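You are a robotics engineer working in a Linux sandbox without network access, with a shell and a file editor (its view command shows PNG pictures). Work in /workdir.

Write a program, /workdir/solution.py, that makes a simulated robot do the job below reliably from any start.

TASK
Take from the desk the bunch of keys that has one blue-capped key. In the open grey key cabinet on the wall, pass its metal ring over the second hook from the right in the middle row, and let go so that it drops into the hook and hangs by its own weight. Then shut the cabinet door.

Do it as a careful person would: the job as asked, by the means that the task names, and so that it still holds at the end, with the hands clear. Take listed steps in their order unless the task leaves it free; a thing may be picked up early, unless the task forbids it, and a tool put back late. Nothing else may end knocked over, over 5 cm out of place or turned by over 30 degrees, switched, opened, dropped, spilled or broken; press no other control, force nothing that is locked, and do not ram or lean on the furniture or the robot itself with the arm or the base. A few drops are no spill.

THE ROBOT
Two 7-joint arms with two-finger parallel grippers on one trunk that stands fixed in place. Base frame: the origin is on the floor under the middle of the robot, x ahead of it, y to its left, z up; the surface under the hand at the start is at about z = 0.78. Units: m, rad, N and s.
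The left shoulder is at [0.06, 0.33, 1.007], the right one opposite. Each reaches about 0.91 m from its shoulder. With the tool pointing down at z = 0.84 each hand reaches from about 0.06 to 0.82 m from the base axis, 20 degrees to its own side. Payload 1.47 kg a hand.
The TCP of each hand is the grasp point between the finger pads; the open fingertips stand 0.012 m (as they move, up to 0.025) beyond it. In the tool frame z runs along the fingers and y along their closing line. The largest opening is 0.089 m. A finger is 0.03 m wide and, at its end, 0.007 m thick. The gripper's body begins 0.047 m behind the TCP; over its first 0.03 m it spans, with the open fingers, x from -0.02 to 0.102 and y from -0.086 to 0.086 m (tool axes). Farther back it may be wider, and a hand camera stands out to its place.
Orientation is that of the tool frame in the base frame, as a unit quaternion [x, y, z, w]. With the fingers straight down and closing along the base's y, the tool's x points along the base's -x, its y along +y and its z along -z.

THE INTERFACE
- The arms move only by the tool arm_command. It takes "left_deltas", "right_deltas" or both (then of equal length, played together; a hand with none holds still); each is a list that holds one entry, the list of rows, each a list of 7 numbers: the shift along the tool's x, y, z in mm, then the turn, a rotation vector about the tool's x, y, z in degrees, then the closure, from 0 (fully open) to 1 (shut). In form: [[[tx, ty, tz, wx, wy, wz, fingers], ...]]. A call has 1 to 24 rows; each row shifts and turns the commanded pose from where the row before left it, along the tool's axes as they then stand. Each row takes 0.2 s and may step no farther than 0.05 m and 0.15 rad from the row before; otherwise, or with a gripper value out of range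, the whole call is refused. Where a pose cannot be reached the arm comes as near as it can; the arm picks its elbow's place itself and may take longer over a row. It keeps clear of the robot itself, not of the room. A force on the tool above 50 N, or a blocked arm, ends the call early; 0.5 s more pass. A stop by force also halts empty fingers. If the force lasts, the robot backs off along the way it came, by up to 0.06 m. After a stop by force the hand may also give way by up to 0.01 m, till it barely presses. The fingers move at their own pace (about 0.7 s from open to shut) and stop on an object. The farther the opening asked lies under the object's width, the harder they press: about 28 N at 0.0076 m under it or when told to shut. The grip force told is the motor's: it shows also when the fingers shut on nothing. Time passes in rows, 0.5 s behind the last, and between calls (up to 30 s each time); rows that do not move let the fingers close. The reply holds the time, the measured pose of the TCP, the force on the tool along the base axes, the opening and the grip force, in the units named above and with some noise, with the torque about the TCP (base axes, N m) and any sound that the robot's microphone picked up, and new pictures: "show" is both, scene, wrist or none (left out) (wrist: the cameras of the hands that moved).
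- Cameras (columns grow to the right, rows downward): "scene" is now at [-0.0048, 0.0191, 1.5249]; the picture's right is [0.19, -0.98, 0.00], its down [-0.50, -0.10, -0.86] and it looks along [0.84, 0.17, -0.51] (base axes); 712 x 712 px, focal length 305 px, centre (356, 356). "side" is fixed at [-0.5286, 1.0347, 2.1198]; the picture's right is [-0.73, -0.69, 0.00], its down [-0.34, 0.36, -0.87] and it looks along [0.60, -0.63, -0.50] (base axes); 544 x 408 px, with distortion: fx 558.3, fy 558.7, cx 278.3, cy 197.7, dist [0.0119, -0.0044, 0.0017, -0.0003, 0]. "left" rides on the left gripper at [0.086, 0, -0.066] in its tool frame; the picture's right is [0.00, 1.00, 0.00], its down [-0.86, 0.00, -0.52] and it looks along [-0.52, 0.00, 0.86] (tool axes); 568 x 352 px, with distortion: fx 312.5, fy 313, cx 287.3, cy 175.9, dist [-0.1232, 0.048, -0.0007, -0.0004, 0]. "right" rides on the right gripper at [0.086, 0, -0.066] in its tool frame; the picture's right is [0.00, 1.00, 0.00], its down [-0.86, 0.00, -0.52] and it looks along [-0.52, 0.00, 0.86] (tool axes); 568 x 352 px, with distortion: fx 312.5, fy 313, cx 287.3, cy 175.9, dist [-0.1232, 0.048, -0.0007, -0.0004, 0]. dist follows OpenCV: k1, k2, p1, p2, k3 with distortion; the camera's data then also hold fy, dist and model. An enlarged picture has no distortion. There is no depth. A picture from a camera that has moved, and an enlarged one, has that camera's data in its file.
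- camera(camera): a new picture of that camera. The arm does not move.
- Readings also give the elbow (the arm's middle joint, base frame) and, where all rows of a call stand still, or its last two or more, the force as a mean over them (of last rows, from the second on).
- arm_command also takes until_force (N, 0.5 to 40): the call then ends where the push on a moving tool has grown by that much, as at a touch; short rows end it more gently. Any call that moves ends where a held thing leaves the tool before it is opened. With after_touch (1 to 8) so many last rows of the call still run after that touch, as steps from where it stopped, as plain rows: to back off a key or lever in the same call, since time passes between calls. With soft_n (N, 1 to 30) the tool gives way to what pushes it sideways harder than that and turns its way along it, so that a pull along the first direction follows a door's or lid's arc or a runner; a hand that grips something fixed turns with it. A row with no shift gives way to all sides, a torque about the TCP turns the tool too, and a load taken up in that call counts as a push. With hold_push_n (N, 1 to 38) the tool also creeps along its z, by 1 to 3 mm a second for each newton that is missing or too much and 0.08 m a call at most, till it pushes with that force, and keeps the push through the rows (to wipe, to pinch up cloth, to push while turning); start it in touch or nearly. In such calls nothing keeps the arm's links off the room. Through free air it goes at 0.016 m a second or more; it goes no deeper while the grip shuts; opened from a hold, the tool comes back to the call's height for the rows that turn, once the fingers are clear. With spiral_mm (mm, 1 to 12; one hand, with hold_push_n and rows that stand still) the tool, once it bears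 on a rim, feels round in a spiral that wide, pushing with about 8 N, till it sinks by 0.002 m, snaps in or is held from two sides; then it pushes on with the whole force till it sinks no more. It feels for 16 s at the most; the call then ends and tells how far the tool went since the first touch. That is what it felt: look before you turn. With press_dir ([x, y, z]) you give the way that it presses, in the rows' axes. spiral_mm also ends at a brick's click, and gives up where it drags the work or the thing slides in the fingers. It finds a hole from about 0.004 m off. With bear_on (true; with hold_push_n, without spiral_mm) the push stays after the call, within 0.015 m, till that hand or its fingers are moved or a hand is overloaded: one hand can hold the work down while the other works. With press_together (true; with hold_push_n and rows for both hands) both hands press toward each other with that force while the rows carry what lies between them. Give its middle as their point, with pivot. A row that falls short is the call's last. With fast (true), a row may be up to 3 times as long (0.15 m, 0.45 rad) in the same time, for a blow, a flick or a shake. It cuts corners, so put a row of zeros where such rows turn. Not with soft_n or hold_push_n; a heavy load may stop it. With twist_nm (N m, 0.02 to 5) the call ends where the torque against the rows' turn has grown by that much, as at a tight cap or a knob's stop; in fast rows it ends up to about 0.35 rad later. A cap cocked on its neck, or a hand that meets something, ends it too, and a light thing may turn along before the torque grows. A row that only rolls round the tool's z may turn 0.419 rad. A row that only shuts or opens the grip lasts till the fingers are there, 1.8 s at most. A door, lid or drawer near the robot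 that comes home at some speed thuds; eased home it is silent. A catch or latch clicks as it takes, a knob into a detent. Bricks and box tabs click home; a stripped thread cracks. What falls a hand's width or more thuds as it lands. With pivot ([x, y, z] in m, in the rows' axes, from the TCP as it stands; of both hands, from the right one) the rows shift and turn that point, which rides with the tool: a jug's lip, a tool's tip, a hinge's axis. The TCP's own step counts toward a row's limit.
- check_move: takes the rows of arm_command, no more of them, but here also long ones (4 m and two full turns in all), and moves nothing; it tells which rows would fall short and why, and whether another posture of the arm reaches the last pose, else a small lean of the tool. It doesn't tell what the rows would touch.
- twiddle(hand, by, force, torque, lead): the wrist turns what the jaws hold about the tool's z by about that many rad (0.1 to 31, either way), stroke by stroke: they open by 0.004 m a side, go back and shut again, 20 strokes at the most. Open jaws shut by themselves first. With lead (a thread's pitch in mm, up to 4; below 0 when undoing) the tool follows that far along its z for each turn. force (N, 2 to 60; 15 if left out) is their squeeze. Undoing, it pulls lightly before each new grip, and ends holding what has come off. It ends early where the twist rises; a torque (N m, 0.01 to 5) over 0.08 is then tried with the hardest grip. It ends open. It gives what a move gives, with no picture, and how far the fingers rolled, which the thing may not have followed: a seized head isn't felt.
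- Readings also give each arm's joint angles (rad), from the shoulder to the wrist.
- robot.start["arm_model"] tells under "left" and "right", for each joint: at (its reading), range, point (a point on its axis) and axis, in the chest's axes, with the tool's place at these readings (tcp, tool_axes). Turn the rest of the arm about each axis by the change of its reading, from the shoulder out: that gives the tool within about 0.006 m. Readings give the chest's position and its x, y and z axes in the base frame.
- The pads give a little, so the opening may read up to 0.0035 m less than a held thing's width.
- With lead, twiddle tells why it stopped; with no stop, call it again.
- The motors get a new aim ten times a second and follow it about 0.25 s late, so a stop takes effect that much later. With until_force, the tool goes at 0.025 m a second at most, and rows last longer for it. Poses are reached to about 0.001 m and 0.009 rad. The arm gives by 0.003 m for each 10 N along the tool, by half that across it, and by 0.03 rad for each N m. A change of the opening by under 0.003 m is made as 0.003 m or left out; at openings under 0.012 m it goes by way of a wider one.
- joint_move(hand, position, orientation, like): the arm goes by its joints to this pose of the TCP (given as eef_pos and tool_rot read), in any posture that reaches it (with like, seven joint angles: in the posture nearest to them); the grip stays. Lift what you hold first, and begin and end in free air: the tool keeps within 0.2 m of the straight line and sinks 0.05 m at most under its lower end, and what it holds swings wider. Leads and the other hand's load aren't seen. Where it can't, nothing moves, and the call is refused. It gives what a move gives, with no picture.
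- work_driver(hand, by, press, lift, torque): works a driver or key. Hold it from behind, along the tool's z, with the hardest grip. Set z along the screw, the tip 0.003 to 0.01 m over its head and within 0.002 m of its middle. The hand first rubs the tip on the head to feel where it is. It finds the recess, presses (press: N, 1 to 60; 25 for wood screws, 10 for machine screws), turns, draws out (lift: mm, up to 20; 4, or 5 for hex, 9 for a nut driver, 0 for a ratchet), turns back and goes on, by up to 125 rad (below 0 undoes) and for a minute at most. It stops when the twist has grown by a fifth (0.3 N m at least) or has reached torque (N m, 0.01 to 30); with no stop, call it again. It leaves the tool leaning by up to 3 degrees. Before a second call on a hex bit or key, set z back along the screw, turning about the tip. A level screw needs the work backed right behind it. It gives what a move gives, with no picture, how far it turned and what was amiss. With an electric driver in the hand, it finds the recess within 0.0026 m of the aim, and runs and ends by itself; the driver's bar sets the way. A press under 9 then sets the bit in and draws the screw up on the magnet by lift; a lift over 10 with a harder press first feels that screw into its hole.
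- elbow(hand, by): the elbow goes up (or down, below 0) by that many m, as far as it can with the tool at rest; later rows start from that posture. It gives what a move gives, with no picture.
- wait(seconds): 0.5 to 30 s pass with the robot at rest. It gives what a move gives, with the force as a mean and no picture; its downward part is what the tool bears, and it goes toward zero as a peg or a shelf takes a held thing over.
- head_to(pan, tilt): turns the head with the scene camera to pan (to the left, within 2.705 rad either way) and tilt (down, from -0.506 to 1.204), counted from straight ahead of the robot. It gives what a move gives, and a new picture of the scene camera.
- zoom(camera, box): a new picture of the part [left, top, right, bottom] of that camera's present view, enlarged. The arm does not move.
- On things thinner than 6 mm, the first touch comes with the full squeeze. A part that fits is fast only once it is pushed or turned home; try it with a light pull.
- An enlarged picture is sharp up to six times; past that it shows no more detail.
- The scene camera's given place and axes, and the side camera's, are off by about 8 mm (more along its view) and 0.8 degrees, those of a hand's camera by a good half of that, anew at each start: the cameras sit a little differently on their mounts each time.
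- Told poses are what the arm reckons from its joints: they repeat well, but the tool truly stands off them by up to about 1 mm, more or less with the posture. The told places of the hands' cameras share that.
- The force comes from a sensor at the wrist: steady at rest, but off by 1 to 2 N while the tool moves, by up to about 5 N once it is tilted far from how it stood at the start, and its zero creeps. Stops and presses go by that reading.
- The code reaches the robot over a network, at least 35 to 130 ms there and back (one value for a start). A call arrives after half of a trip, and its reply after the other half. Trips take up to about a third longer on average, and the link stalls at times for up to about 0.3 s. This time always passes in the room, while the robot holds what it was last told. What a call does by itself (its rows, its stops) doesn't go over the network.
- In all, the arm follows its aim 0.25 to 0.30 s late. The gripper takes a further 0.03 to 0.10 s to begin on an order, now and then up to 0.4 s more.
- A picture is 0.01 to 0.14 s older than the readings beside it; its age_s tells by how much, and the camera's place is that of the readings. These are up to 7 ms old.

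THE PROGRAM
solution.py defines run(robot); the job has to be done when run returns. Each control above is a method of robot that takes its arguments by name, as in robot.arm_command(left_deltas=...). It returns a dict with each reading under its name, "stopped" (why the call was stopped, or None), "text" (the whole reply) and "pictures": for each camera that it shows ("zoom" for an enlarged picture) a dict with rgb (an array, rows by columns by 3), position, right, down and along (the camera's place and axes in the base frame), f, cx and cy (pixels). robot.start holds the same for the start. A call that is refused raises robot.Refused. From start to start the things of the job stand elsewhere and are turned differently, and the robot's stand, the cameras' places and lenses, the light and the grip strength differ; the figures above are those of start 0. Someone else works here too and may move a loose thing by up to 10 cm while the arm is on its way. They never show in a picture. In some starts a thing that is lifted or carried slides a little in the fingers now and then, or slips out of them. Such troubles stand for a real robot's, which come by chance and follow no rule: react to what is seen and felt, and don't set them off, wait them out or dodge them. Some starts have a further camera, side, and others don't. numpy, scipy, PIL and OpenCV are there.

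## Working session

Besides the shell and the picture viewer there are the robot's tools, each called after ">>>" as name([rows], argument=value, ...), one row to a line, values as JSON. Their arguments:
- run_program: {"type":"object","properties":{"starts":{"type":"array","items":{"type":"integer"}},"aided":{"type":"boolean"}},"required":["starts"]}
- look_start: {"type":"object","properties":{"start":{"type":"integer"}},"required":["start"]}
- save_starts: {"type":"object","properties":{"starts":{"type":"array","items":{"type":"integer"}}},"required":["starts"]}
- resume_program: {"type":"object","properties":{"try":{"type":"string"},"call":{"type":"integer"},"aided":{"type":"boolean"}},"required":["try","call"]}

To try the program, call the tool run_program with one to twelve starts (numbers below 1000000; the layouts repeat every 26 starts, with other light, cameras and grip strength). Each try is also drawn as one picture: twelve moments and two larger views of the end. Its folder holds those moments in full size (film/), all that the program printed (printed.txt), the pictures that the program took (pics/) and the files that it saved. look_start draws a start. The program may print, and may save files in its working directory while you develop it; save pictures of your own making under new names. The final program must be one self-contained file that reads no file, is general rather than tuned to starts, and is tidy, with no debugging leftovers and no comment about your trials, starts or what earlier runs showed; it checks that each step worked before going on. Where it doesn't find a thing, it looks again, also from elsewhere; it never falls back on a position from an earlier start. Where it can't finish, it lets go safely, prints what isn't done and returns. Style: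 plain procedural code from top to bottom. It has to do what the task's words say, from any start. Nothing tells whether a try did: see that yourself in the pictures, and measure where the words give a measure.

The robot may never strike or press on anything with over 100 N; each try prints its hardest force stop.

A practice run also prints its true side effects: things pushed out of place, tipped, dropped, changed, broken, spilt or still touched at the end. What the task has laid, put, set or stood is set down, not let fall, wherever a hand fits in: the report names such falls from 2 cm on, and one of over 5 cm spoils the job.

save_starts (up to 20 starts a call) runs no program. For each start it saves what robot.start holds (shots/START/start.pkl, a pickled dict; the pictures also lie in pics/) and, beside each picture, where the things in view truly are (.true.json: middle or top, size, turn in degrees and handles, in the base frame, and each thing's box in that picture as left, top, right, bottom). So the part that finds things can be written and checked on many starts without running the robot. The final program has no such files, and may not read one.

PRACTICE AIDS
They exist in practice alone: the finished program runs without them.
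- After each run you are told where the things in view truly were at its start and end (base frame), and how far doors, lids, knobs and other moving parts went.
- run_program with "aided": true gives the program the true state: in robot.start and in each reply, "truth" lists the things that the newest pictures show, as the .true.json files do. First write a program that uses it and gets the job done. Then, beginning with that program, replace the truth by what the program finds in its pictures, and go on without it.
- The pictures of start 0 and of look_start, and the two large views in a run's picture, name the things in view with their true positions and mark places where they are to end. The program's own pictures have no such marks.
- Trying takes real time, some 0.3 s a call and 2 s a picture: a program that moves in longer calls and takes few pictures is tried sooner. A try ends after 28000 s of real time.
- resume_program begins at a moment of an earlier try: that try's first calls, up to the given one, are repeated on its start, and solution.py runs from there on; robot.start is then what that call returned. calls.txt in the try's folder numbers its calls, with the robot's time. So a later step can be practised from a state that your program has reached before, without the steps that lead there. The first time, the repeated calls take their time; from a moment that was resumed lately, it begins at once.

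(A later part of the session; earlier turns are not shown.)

View /workdir/v/m0.jpg

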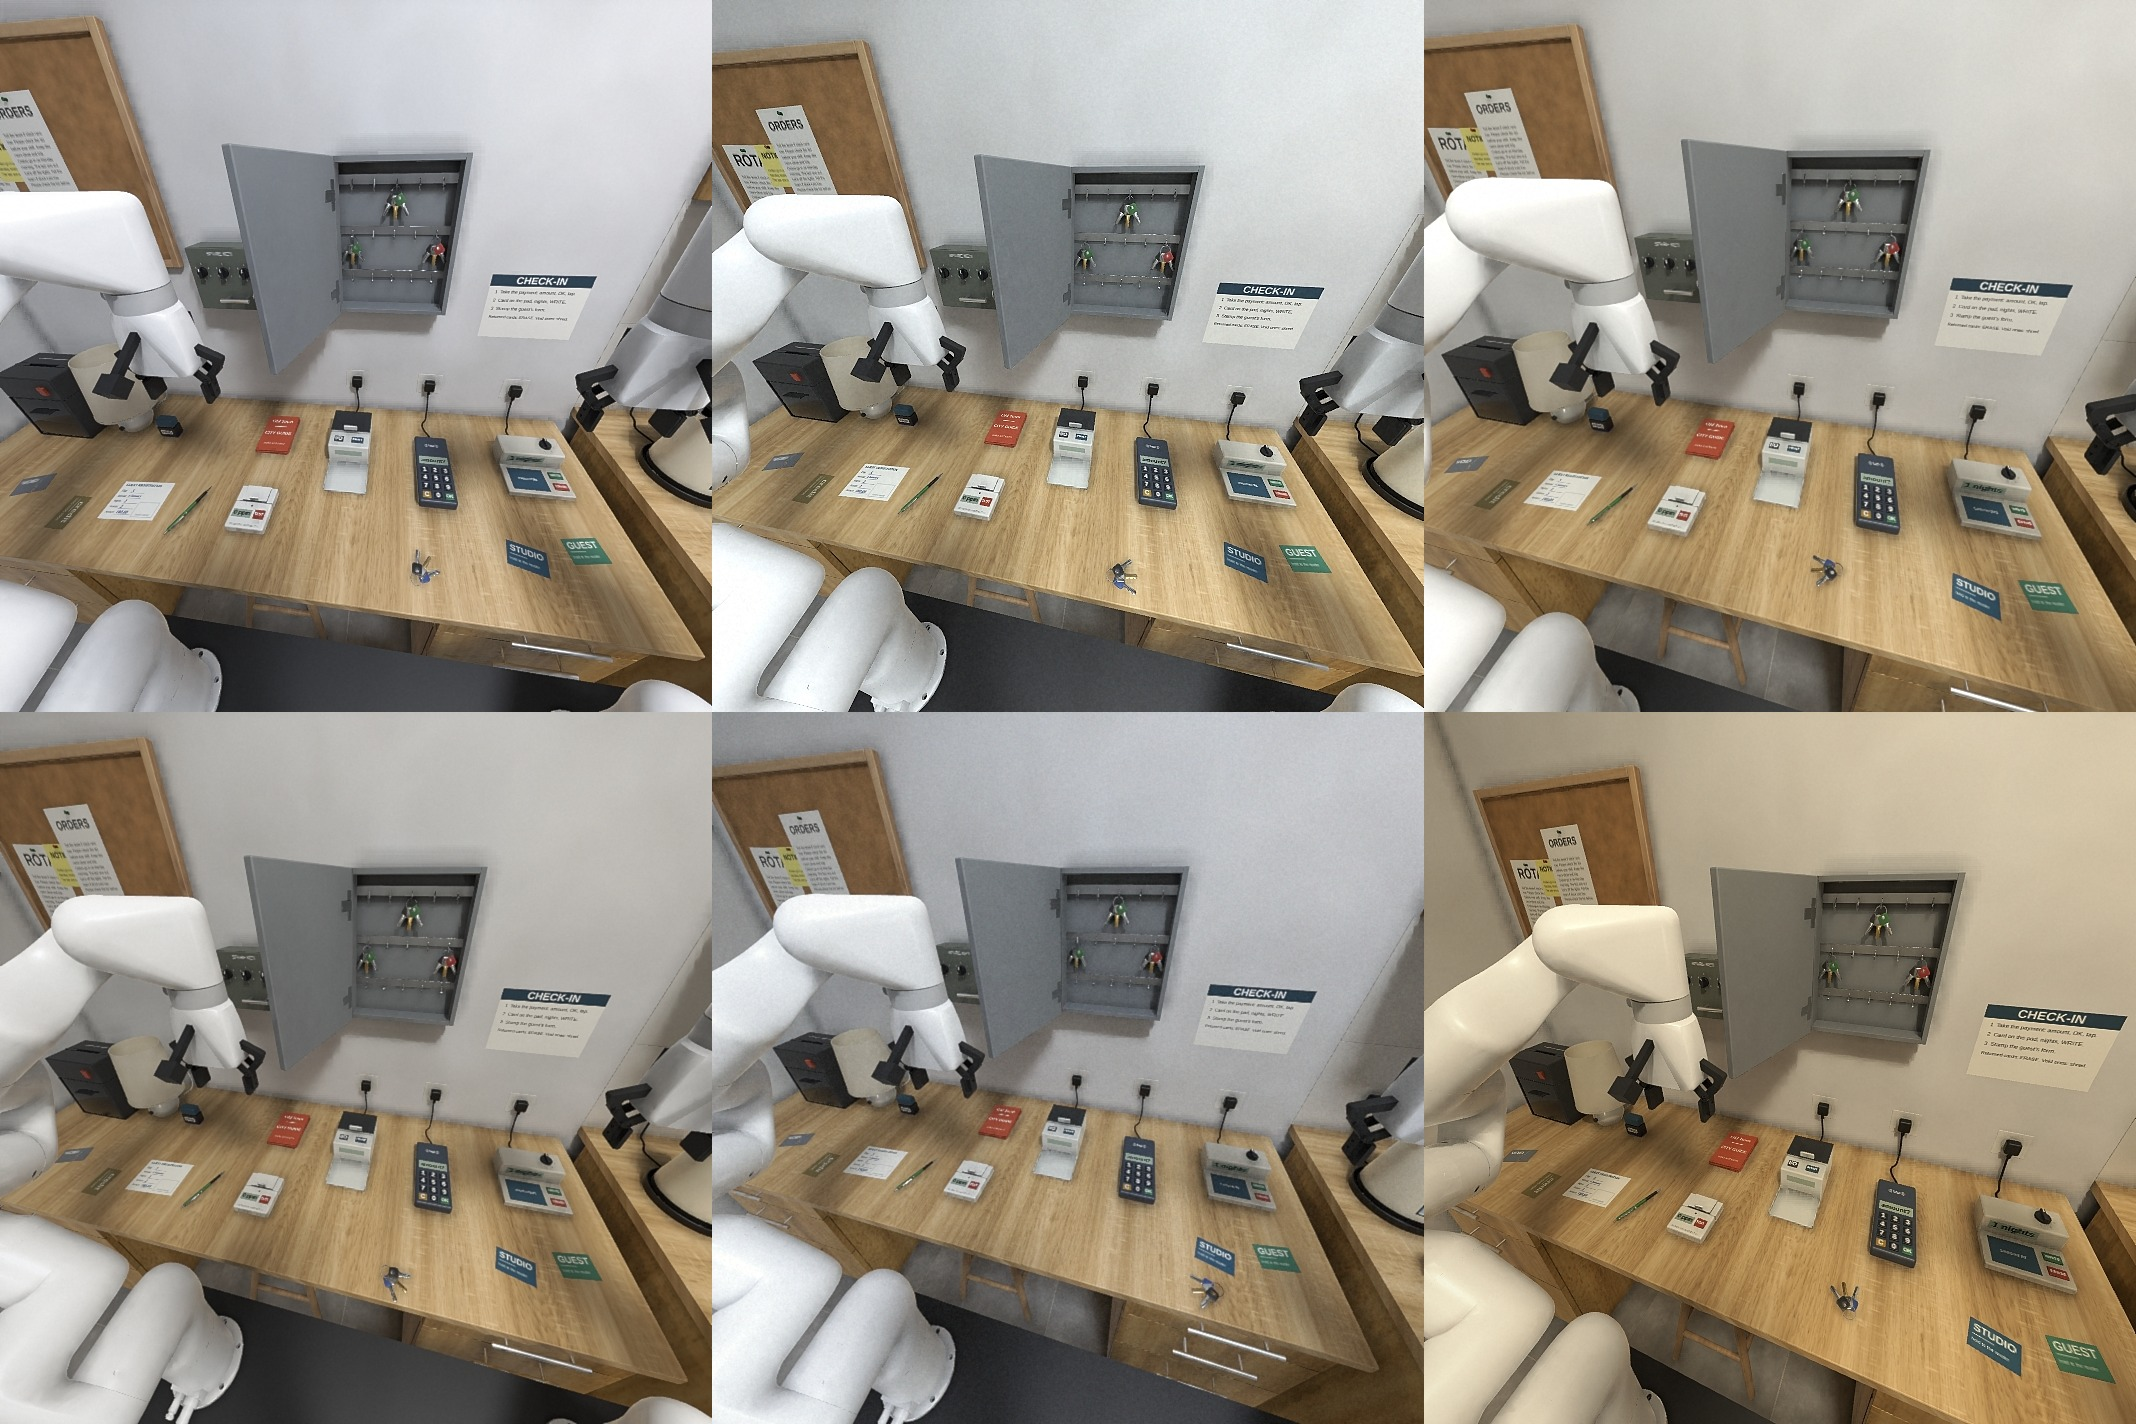

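View /workdir/v/m1.jpg

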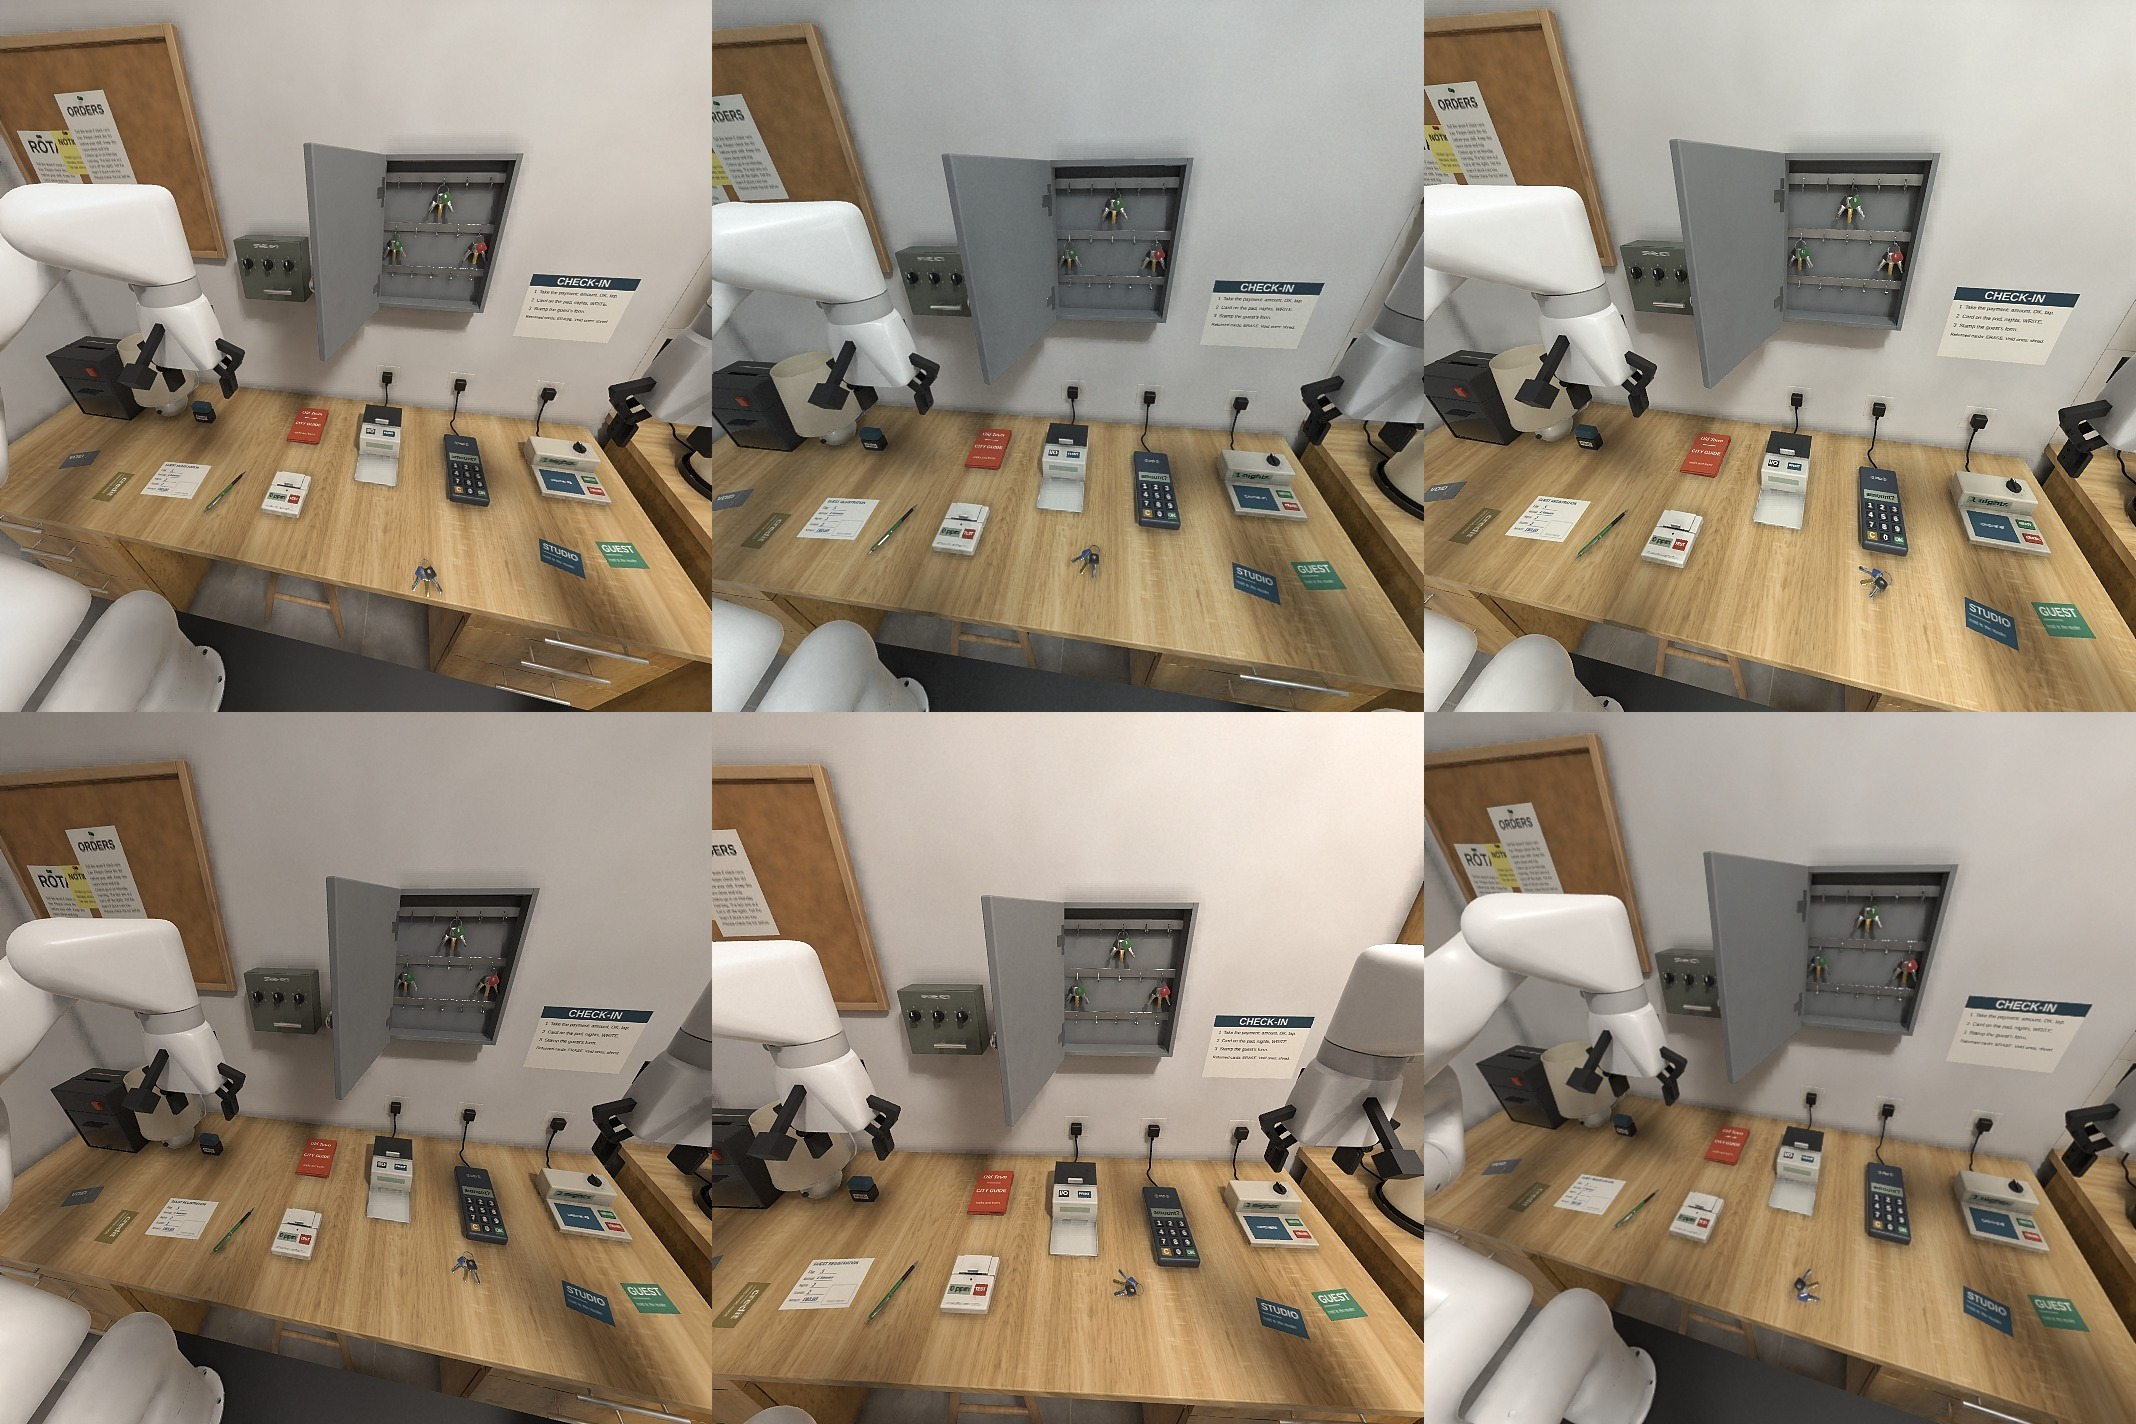

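```bash
cd /workdir; cat > lib0.py <<'E'
import numpy as np, cv2, pickle
from scipy.spatial.transform import Rotation as Rot

def pose(r, hand):
    return np.array(r[hand+'_eef_pos'],float), Rot.from_quat(r[hand+'_tool_rot']).as_matrix()

def rows_to(p0,R0,p1,R1,grip,step=0.04,turn=0.12):
    rv=Rot.from_matrix(R0.T@R1).as_rotvec()
    n=max(1,int(np.ceil(max(np.linalg.norm(p1-p0)/step,np.linalg.norm(rv)/turn))))
    rows=[];R=R0
    for i in range(n):
        rows.append([*(R.T@(p1-p0)/n*1000),*np.degrees(rv/n),grip])
        R=R@Rot.from_rotvec(rv/n).as_matrix()
    return [[float(x) for x in r] for r in rows]

def move(robot,st,hand,p1,R1,grip,step=0.04,turn=0.12,**kw):
    p0,R0=pose(st,hand)
    rows=rows_to(p0,R0,np.array(p1,float),R1,grip,step,turn)
    show=kw.pop('show','none')
    for i in range(0,len(rows),24):
        st=robot.arm_command(**{hand+'_deltas':[rows[i:i+24]]},show=show if i+24>=len(rows) else 'none',**kw)
        if st['stopped']: print('STOP',st['stopped']); break
    return st

def proj(pic,P):
    d=np.asarray(P,float)-pic['position']
    x=d@pic['right']/(d@pic['along']); y=d@pic['down']/(d@pic['along'])
    if pic.get('dist') is not None:
        k1,k2,p1,p2,k3=pic['dist']; r2=x*x+y*y; g=1+k1*r2+k2*r2*r2+k3*r2**3
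        x,y=x*g+2*p1*x*y+p2*(r2+2*x*x), y*g+p1*(r2+2*y*y)+2*p2*x*y
    return np.stack([pic['cx']+pic['f']*x,pic['cy']+pic.get('fy',pic['f'])*y],-1)

def frame(z,x):
    z=np.array(z,float);z/=np.linalg.norm(z);x=np.array(x,float);x-=z*(x@z);x/=np.linalg.norm(x)
    return np.column_stack([x,np.cross(z,x),z])
E
cat lib0.py > solution.py; cat >> solution.py <<'E'
def run(robot):
    st=robot.start
    T={t['name']:t for t in st['truth']}
    print(st['truth'])
    K=np.array(T['bunch of keys']['centre']); H=np.array(T['middle fourth key hook']['top'])
    sc=st['pictures']['scene']
    u,v=proj(sc,H)
    r=robot.zoom(camera='scene',box=[int(u-90),int(v-80),int(u+70),int(v+80)])
    print({k:(v if k!='rgb' else v.shape) for k,v in r['pictures']['zoom'].items()})
    r=robot.zoom(camera='scene',box=[int(u-40),int(v-30),int(u+40),int(v+50)])
    u,v=proj(sc,K)
    r=robot.zoom(camera='scene',box=[int(u-40),int(v-40),int(u+40),int(v+40)])
    R=frame([0,0,-1],[-1,0,0])
    st=move(robot,st,'right',[K[0],K[1],0.86],R,0,show='wrist')
    print(st['text'])
    pic=st['pictures']['right']
    u,v=proj(pic,K)
    r=robot.zoom(camera='right',box=[int(u-100),int(v-80),int(u+100),int(v+80)])
    print({k:(v if k!='rgb' else v.shape) for k,v in r['pictures']['zoom'].items()})
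    # straight down camera
    R2=R@Rot.from_rotvec([0,np.radians(31),0]).as_matrix()
    cam=np.array([0.086,0,-0.066])
    st=move(robot,st,'right',np.array([K[0],K[1],0.93])-R2@cam,R2,0,show='wrist')
    print(st['text'])
    pic=st['pictures']['right']
    u,v=proj(pic,K)
    r=robot.zoom(camera='right',box=[int(u-100),int(v-100),int(u+100),int(v+100)])
    st=move(robot,st,'right',[0.4,-0.15,1.15],R,0)
    for R3,p in ((frame([1,0,0],[0,0,1]),H+[-0.20,-0.0,-0.0]),(frame([1,0,0],[0,0,1]),H+[-0.09,-0.0,-0.0])):
        rows=rows_to(*pose(st,'right'),p,R3,0,10,10)
        print(robot.check_move(right_deltas=[rows])['text'])
    for R3,p in ((frame([1,0,0],[0,0,-1]),H+[-0.20,-0.0,-0.0]),(frame([1,0,0],[0,0,-1]),H+[-0.09,-0.0,-0.0])):
        rows=rows_to(*pose(st,'right'),p,R3,0,10,10)
        print(robot.check_move(right_deltas=[rows])['text'])
        st=move(robot,st,'right',p,R3,0,show='both')
        print(st['text'])
        pic=st['pictures']['right']
        u,v=proj(pic,H)
        r=robot.zoom(camera='right',box=[int(u-70),int(v-50),int(u+70),int(v+50)])
E
```

```text
(no output)
```

>>> run_program(starts=[1], aided=true)

```text
start 1: the program ran to its end; ended at 14 s after 16 calls; force stops 0; side effects: none; picture: runs/002_start1/film.png
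truly, at the start (base frame, m): bunch of keys middle [0.289, -0.099, 0.783], turned -39.0 degrees; middle fourth key hook top [0.766, -0.053, 1.388], turned -90.0 degrees; key cabinet door middle [0.563, 0.18, 1.38], turned to 105.0 degrees (shut 0.0, open 105.0); right code wheel middle [0.713, 0.39, 1.308], turned to 0.0 degrees (shut 0.0, open 300.0); middle code wheel middle [0.713, 0.45, 1.308], turned to 0.0 degrees (shut 0.0, open 300.0); key safe door middle [0.723, 0.449, 1.283], turned to 0.0 degrees (shut 0.0, open 110.0); alarm test key middle [0.355, 0.302, 0.806], slid to -0.0 (shut 0.0, open 0.002); alarm battery flap middle [0.407, 0.33, 0.805], turned to -0.0 degrees (shut 0.0, open 110.0); left code wheel middle [0.713, 0.51, 1.308], turned to 0.0 degrees (shut 0.0, open 300.0); carbon monoxide alarm middle [0.375, 0.33, 0.792], turned -90.0 degrees; alkaline battery middle [0.399, 0.328, 0.791], turned -90.0 degrees; key card middle [0.34, -0.34, 0.781], turned -104.0 degrees
truly, at the end (base frame, m): bunch of keys middle [0.289, -0.099, 0.783], turned -39.0 degrees; middle fourth key hook top [0.766, -0.053, 1.388], turned -90.0 degrees; key cabinet door middle [0.563, 0.18, 1.38], turned to 105.0 degrees (shut 0.0, open 105.0); bunch of keys middle [0.766, -0.105, 1.357], turned -145.0 degrees; bunch of keys middle [0.766, 0.0, 1.467], turned -145.0 degrees; bunch of keys middle [0.766, 0.105, 1.357], turned -145.0 degrees; right code wheel middle [0.713, 0.39, 1.308], turned to 0.0 degrees (shut 0.0, open 300.0); middle code wheel middle [0.713, 0.45, 1.308], turned to 0.0 degrees (shut 0.0, open 300.0); key safe door middle [0.723, 0.449, 1.283], turned to 0.0 degrees (shut 0.0, open 110.0); alarm test key middle [0.355, 0.302, 0.806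], slid to -0.0 (shut 0.0, open 0.002); alarm battery flap middle [0.407, 0.33, 0.805], turned to -0.0 degrees (shut 0.0, open 110.0); left code wheel middle [0.713, 0.51, 1.308], turned to 0.0 degrees (shut 0.0, open 300.0); carbon monoxide alarm middle [0.375, 0.33, 0.792], turned -90.0 degrees; alkaline battery middle [0.399, 0.328, 0.791], turned -90.0 degrees
truly, parts that move: key cabinet door turns from 0 (shut) to 105 (open) degrees: 105 at the start, 105 to 105 on the way, 105 at the end; right code wheel turns from 0 (shut) to 300 (open) degrees: 0 at the start, 0 to 0 on the way, 0 at the end; middle code wheel turns from 0 (shut) to 300 (open) degrees: 0 at the start, 0 to 0 on the way, 0 at the end; key safe door turns from 0 (shut) to 110 (open) degrees: 0 at the start, 0 to 0 on the way, 0 at the end; alarm test key slides from 0 (shut) to 2 (open) mm: -0 at the start, -0 to -0 on the way, -0 at the end; alarm battery flap turns from 0 (shut) to 110 (open) degrees: -0 at the start, -0 to -0 on the way, -0 at the end; left code wheel turns from 0 (shut) to 300 (open) degrees: 0 at the start, 0 to 0 on the way, 0 at the end; terminal C key slides from 0 (shut) to 2 (open) mm: -0 at the start, -0 to -0 on the way, -0 at the end
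-0.001, 0.0]
left_contact_force: [0.1, 0.2, 0.0]
left_wrist_torque: [-0.04, 0.0, 0.0]
left_width: 0.0889
left_grasp_force: 0.0
left_joint angles: [1.52, -0.894, -0.569, 1.691, -0.539, 2.183, -2.335]
left_elbow: [0.078, 0.532, 1.2249]
right_eef_pos: [0.3295, -0.0984, 0.8288]
right_tool_rot: [-0.002, 0.964, 0.002, -0.265]
right_contact_force: [0.7, 0.2, 0.0]
right_wrist_torque: [-0.02, 0.07, 0.02]
right_width: 0.0889
right_grasp_force: 0.2
right_joint angles: [1.234, 0.255, -0.712, 2.22, 0.438, 1.255, -2.897]
right_elbow: [0.1301, -0.235, 1.2798]
right joints allow a turn about the tool's z of: [6.283, -0.175]
chest position: [0.0001, 0.0002, 1.007]
chest axes: [[1.0, 0.0, -0.0001], [0.0, 1.0, 0.0], [0.0001, 0.0, 1.0]]
head pan, tilt: [0.124, 0.562]
every row is in reach
every row is in reach
every row is in reach
time: 11.5
left_eef_pos: [0.3267, 0.3297, 1.2304]
left_tool_rot: [0.0, 1.0, -0.001, 0.0]
left_contact_force: [0.0, 0.3, -0.4]
left_wrist_torque: [-0.04, 0.01, 0.0]
left_width: 0.0889
left_grasp_force: 0.0
left_joint angles: [1.52, -0.894, -0.569, 1.691, -0.538, 2.183, -2.335]
left_elbow: [0.078, 0.532, 1.2249]
right_eef_pos: [0.5662, -0.0529, 1.3885]
right_tool_rot: [0.002, 0.708, -0.002, 0.706]
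right_contact_force: [0.4, -0.2, 1.1]
right_wrist_torque: [0.01, 0.16, 0.04]
right_width: 0.0889
right_grasp_force: 0.0
right_joint angles: [0.958, -0.227, -0.239, 1.775, -1.6, 0.728, -1.599]
right_elbow: [0.061, -0.3511, 1.3041]
right joints allow a turn about the tool's z of: [4.538, -1.396]
chest position: [0.0, 0.0002, 1.007]
chest axes: [[1.0, 0.0, 0.0], [0.0, 1.0, 0.0], [0.0, 0.0, 1.0]]
head pan, tilt: [0.124, 0.562]
every row is in reach
time: 13.8
left_eef_pos: [0.3268, 0.3298, 1.2304]
left_tool_rot: [0.0, 1.0, -0.002, 0.0]
left_contact_force: [-0.5, 0.4, -0.2]
left_wrist_torque: [-0.06, -0.08, 0.0]
left_width: 0.0889
left_grasp_force: 0.0
left_joint angles: [1.52, -0.894, -0.569, 1.691, -0.538, 2.183, -2.335]
left_elbow: [0.078, 0.532, 1.2249]
right_eef_pos: [0.6751, -0.0529, 1.3888]
right_tool_rot: [-0.002, 0.706, 0.002, 0.708]
right_contact_force: [0.2, -0.4, 0.7]
right_wrist_torque: [0.0, 0.11, 0.07]
right_width: 0.0889
right_grasp_force: 0.0
right_joint angles: [0.833, 0.099, -0.37, 1.443, -1.477, 0.461, -1.637]
right_elbow: [0.1271, -0.2849, 1.2939]
right joints allow a turn about the tool's z of: [4.712, -1.396]
chest position: [0.0, 0.0002, 1.007]
chest axes: [[1.0, 0.0, 0.0], [0.0, 1.0, 0.0], [0.0, 0.0, 1.0]]
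head pan, tilt: [0.124, 0.562]
```

```bash
cd /workdir; ls runs/002_start1 runs/002_start1/pics; cat runs/002_start1/calls.txt | cut -c1-200; head -c 1500 runs/002_start1/printed.txt; grep -n "position': array" runs/002_start1/printed.txt
```

```text
runs/002_start1:
calls.txt
film
film.png
pics
printed.txt
solution.py

runs/002_start1/pics:
000_left.json
000_left.png
000_right.json
000_right.png
000_scene.json
000_scene.png
000_side.json
000_side.png
001_zoom.json
001_zoom.png
002_zoom.json
002_zoom.png
003_zoom.json
003_zoom.png
004_right.json
004_right.png
005_zoom.json
005_zoom.png
006_right.json
006_right.png
008_zoom.json
008_zoom.png
013_right.json
013_right.png
013_scene.json
013_scene.png
014_zoom.json
014_zoom.png
016_right.json
016_right.png
016_scene.json
016_scene.png
017_zoom.json
017_zoom.png
1 0.1 s zoom
2 0.2 s zoom
3 0.4 s zoom
4 3.2 s arm_command
5 3.4 s zoom
6 5.0 s arm_command
7 5.2 s zoom
8 7.6 s arm_command
9 7.8 s check_move
10 7.9 s check_move
11 8.0 s check_move
12 11.5 s arm_command
13 11.6 s zoom
14 11.8 s check_move
15 13.8 s arm_command
16 13.9 s zoom
[{'name': 'bunch of keys', 'centre': [0.289, -0.099, 0.783], 'size': [0.07, 0.064, 0.007], 'yaw': -39.0, 'tilt': 0, 'foot_top_z': [0.78, 0.787]}, {'name': 'middle fourth key hook', 'top': [0.766, -0.053, 1.388], 'size': [0.006, 0.009], 'yaw': -90.0}, {'name': 'key cabinet door', 'centre': [0.563, 0.18, 1.38], 'handles': [[0.472, 0.238, 1.344]], 'moves': 'turns', 'axis': [0.0, 0.0, -1.0], 'pivot': [0.71, 0.149, 1.38], 'now': 105.0, 'shut_open': [0.0, 105.0]}, {'name': 'right code wheel', 'centre': [0.713, 0.39, 1.308], 'handles': [[0.708, 0.39, 1.308]], 'moves': 'turns', 'axis': [1.0, 0.0, 0.0], 'pivot': [0.72, 0.39, 1.308], 'now': 0.0, 'shut_open': [0.0, 300.0]}, {'name': 'middle code wheel',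 'centre': [0.713, 0.45, 1.308], 'handles': [[0.708, 0.45, 1.308]], 'moves': 'turns', 'axis': [1.0, 0.0, 0.0], 'pivot': [0.72, 0.45, 1.308], 'now': 0.0, 'shut_open': [0.0, 300.0]}, {'name': 'key safe door', 'centre': [0.723, 0.449, 1.283], 'handles': [[0.687, 0.42, 1.24]], 'moves': 'turns', 'axis': [0.0, 0.0, -1.0], 'pivot': [0.722, 0.545, 1.2], 'now': 0.0, 'shut_open': [0.0, 110.0]}, {'name': 'alarm test key', 'centre': [0.355, 0.302, 0.806], 'handles': [[0.355, 0.302, 0.808]], 'moves': 'slides', 'axis': [0.0, 0.0, -1.0], 'now': -0.0, 'shut_open': [0.0, 0.002]}, {'name': 'alarm battery flap', 'centre': [0.407, 0.33, 0.805], 'handles': [[0.392, 0.33, 0.812]], 'moves': 'turns', 'axis': [0.0, 1.0, 0.0], 'pivot': [0.431, 0.33, 0.804], 'now': -0.0, 'shut_open': [0.0, 110.0]}, {'name': 'left c2:{'position': array([-0.0044,  0.0123,  1.5226]), 'right': array([ 0.1244, -0.9922,  0.    ]), 'down': array([-0.529 , -0.0664, -0.846 ]), 'along': array([ 0.8394,  0.1053, -0.5332]), 'f': 1253.5, 'cx': 120.1, 'cy': 867.8, 'age_s': 0.024, 'rgb': (712, 712, 3)}
24:{'position': array([ 0.2038, -0.0996,  0.9266]), 'right': array([ 0.0026,  1.    , -0.0034]), 'down': array([ 8.569e-01, -4.000e-04,  5.155e-01]), 'along': array([ 0.5155, -0.0043, -0.8569]), 'f': 672.6, 'cx': 282.3, 'cy': 181.7, 'age_s': 0.055, 'rgb': (351, 568, 3)}
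```

View /workdir/runs/002_start1/film.png

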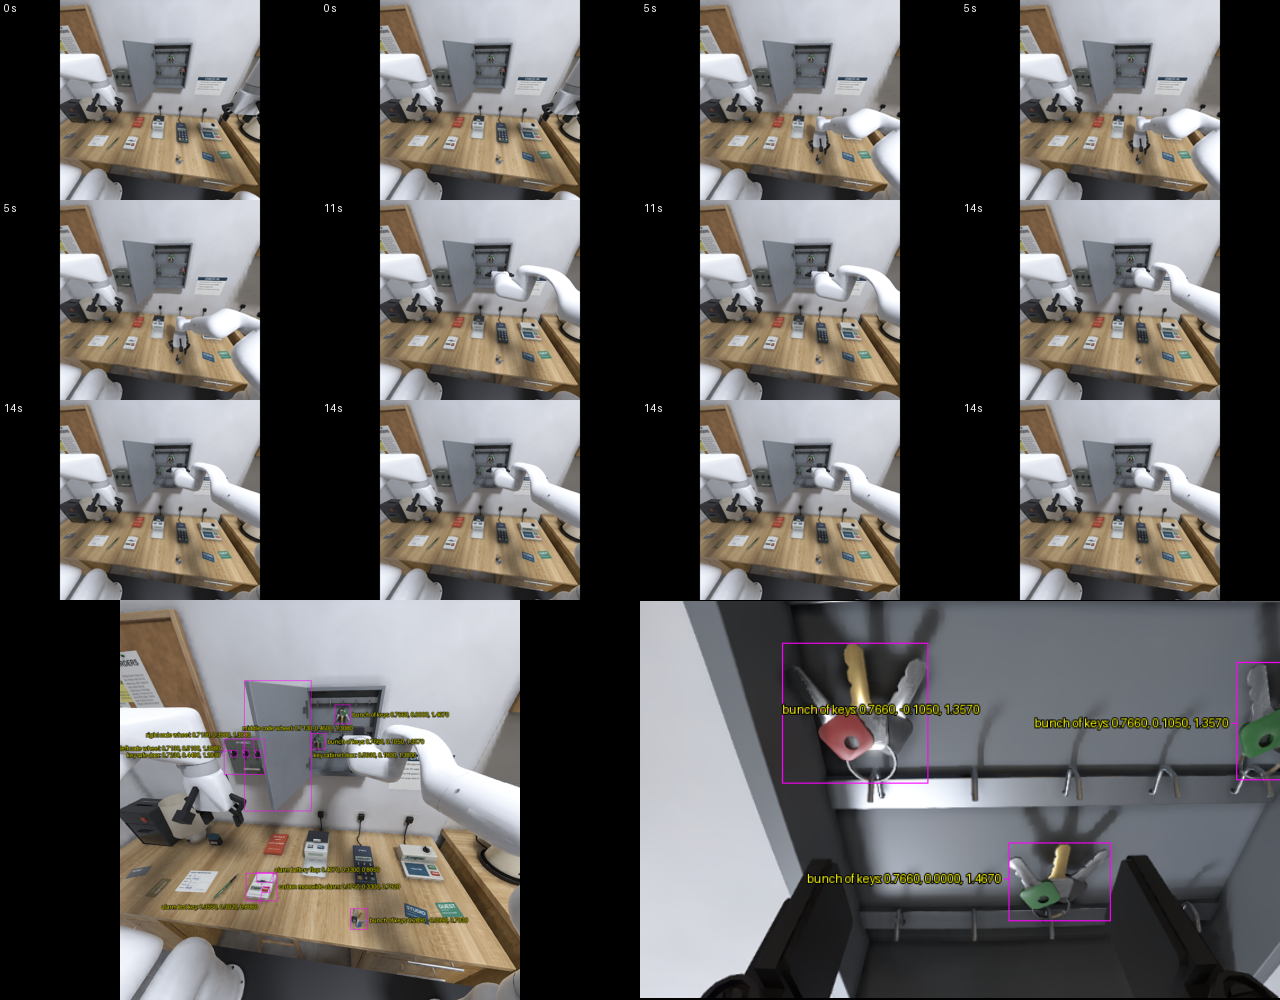

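```bash
cd /workdir; python3 -c "
import cv2,numpy as np
d='runs/002_start1/pics/'
g=np.hstack([cv2.imread(d+f) for f in ['001_zoom.png','002_zoom.png','003_zoom.png']])
cv2.imwrite('v/a.png',g)
ims=[cv2.resize(cv2.imread(d+f),(852,528),interpolation=cv2.INTER_CUBIC) for f in ['004_right.png','005_zoom.png','006_right.png','008_zoom.png','014_zoom.png','017_zoom.png']]
g=np.vstack([np.hstack(ims[i:i+2]) for i in (0,2,4)])
cv2.imwrite('v/b.png',g)
"
```

```text
(no output)
```

View /workdir/v/a.png

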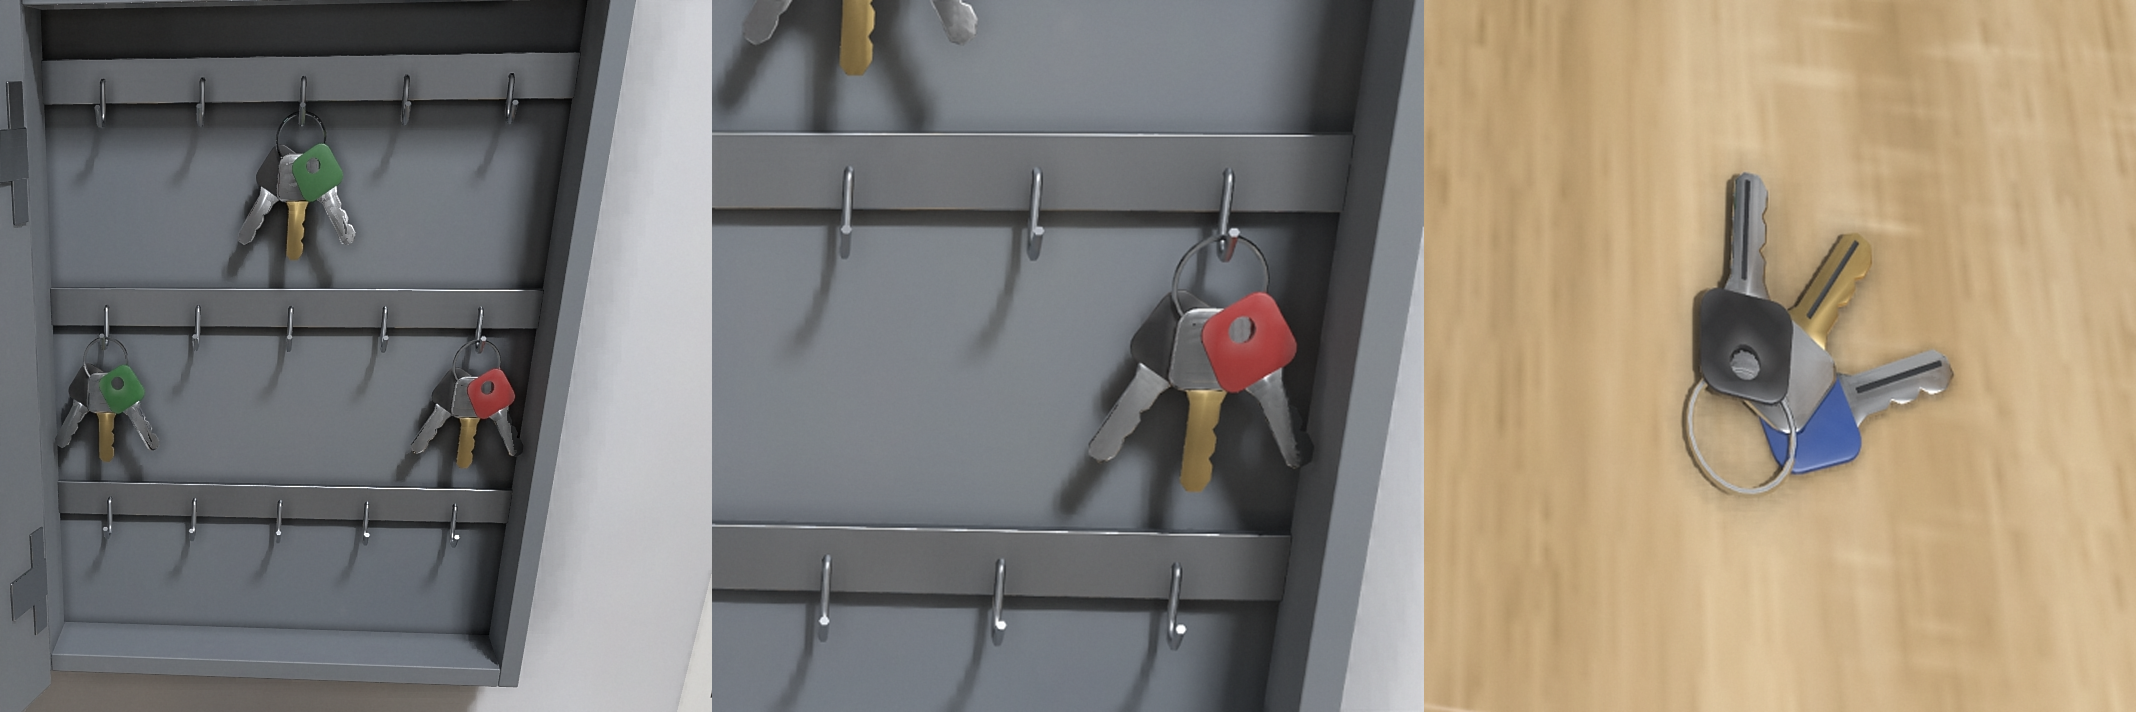

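View /workdir/v/b.png

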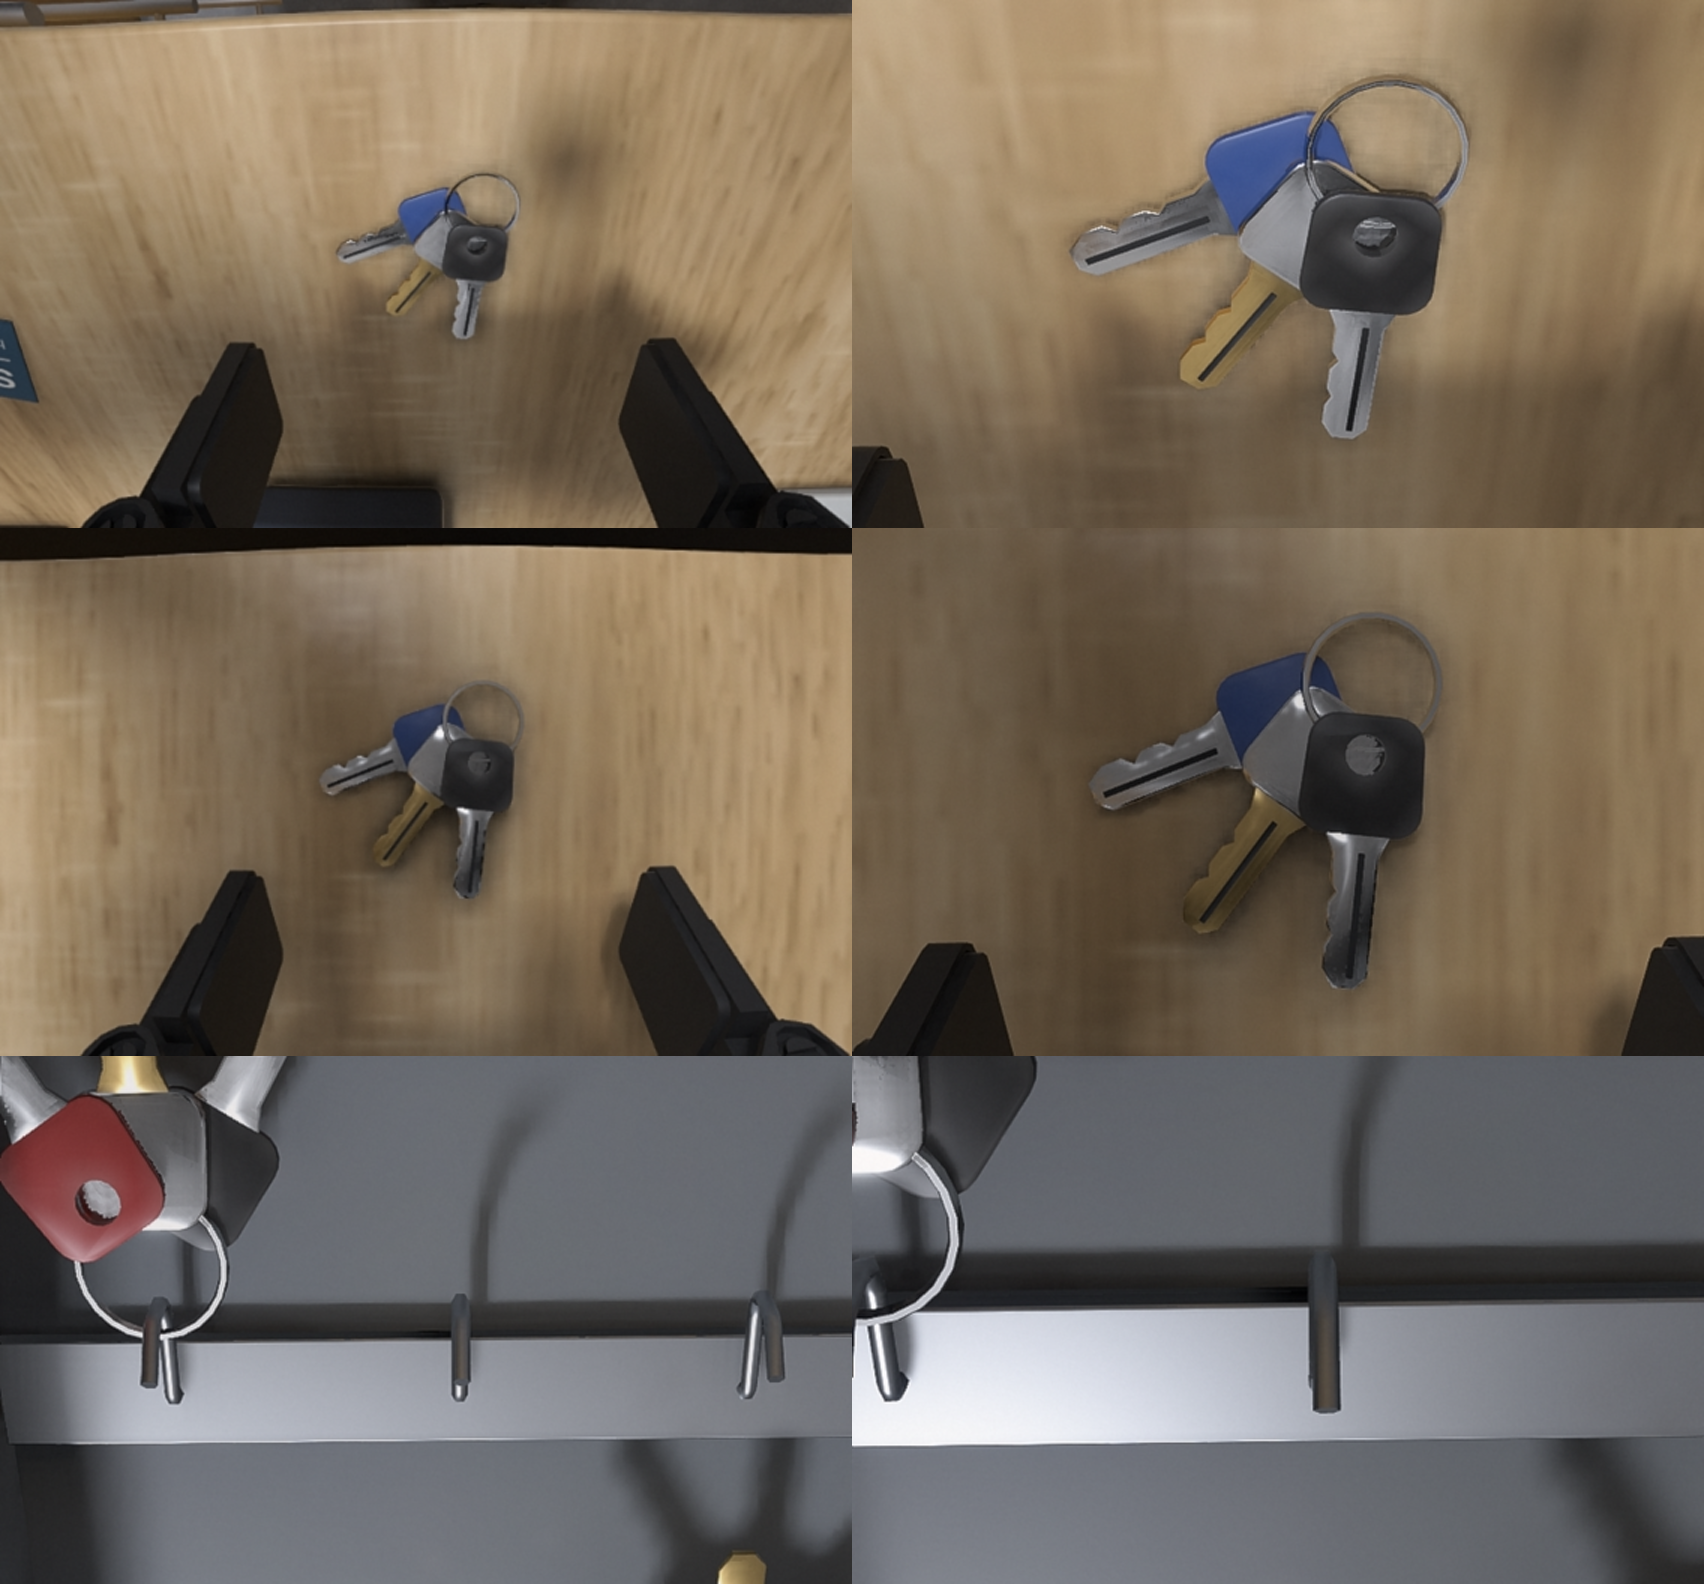

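```bash
cd /workdir; cat > dev.py <<'E'
import json,cv2,numpy as np
from lib0 import *
def load(f):
    d=json.load(open(f.replace('.png','.json')))
    d={k:(np.array(v) if isinstance(v,list) else v) for k,v in d.items()}
    d['rgb']=cv2.imread(f)[:,:,::-1].copy()
    return d
def ray(pic,uv):
    uv=np.asarray(uv,float).reshape(-1,1,2)
    K=np.array([[pic['f'],0,pic['cx']],[0,pic.get('fy',pic['f']),pic['cy']],[0,0,1]])
    xy=cv2.undistortPoints(uv,K,pic.get('dist',np.zeros(5))).reshape(-1,2)
    d=xy[:,:1]*pic['right']+xy[:,1:]*pic['down']+pic['along']
    return d/np.linalg.norm(d,axis=1,keepdims=True)
def rect(pic,o,ex,ey,w,h,res):
    xs=(np.arange(w)-w/2)*res; ys=(np.arange(h)-h/2)*res
    P=np.asarray(o)+xs[None,:,None]*np.asarray(ex)+ys[:,None,None]*np.asarray(ey)
    uv=proj(pic,P).astype(np.float32)
    return cv2.remap(pic['rgb'],uv[...,0],uv[...,1],cv2.INTER_CUBIC)
def grid(im,step,col=(255,0,255)):
    im=im.copy();h,w=im.shape[:2];o=im.copy()
    for x in range((w//2)%step,w,step): cv2.line(o,(x,0),(x,h),col if x!=w//2 else (0,255,0),1)
    for y in range((h//2)%step,h,step): cv2.line(o,(0,y),(w,y),col if y!=h//2 else (0,255,0),1)
    return cv2.addWeighted(im,0.6,o,0.4,0)
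def save(n,im): cv2.imwrite(n,im[:,:,::-1])
def tri(obs):
    A=np.zeros((3,3));b=np.zeros(3);L=[]
    for pic,uv in obs:
        d=ray(pic,uv)[0];M=np.eye(3)-np.outer(d,d);A+=M;b+=M@pic['position'];L.append((M,pic['position']))
    X=np.linalg.solve(A,b)
    return X,[round(1000*np.linalg.norm(M@(X-p)),2) for M,p in L]
E
python3 -c "
from dev import *
d='runs/002_start1/pics/'
a=np.radians(-39)
ex=np.array([np.cos(a),np.sin(a),0]);ey=np.array([np.sin(a),-np.cos(a),0])
ims=[grid(rect(load(d+f),[0.289,-0.099,0.784],ex,ey,900,900,0.0001),100) for f in ['008_zoom.png','003_zoom.png']]
save('v/a.png',np.hstack(ims))
"
```

```text
(no output)
```

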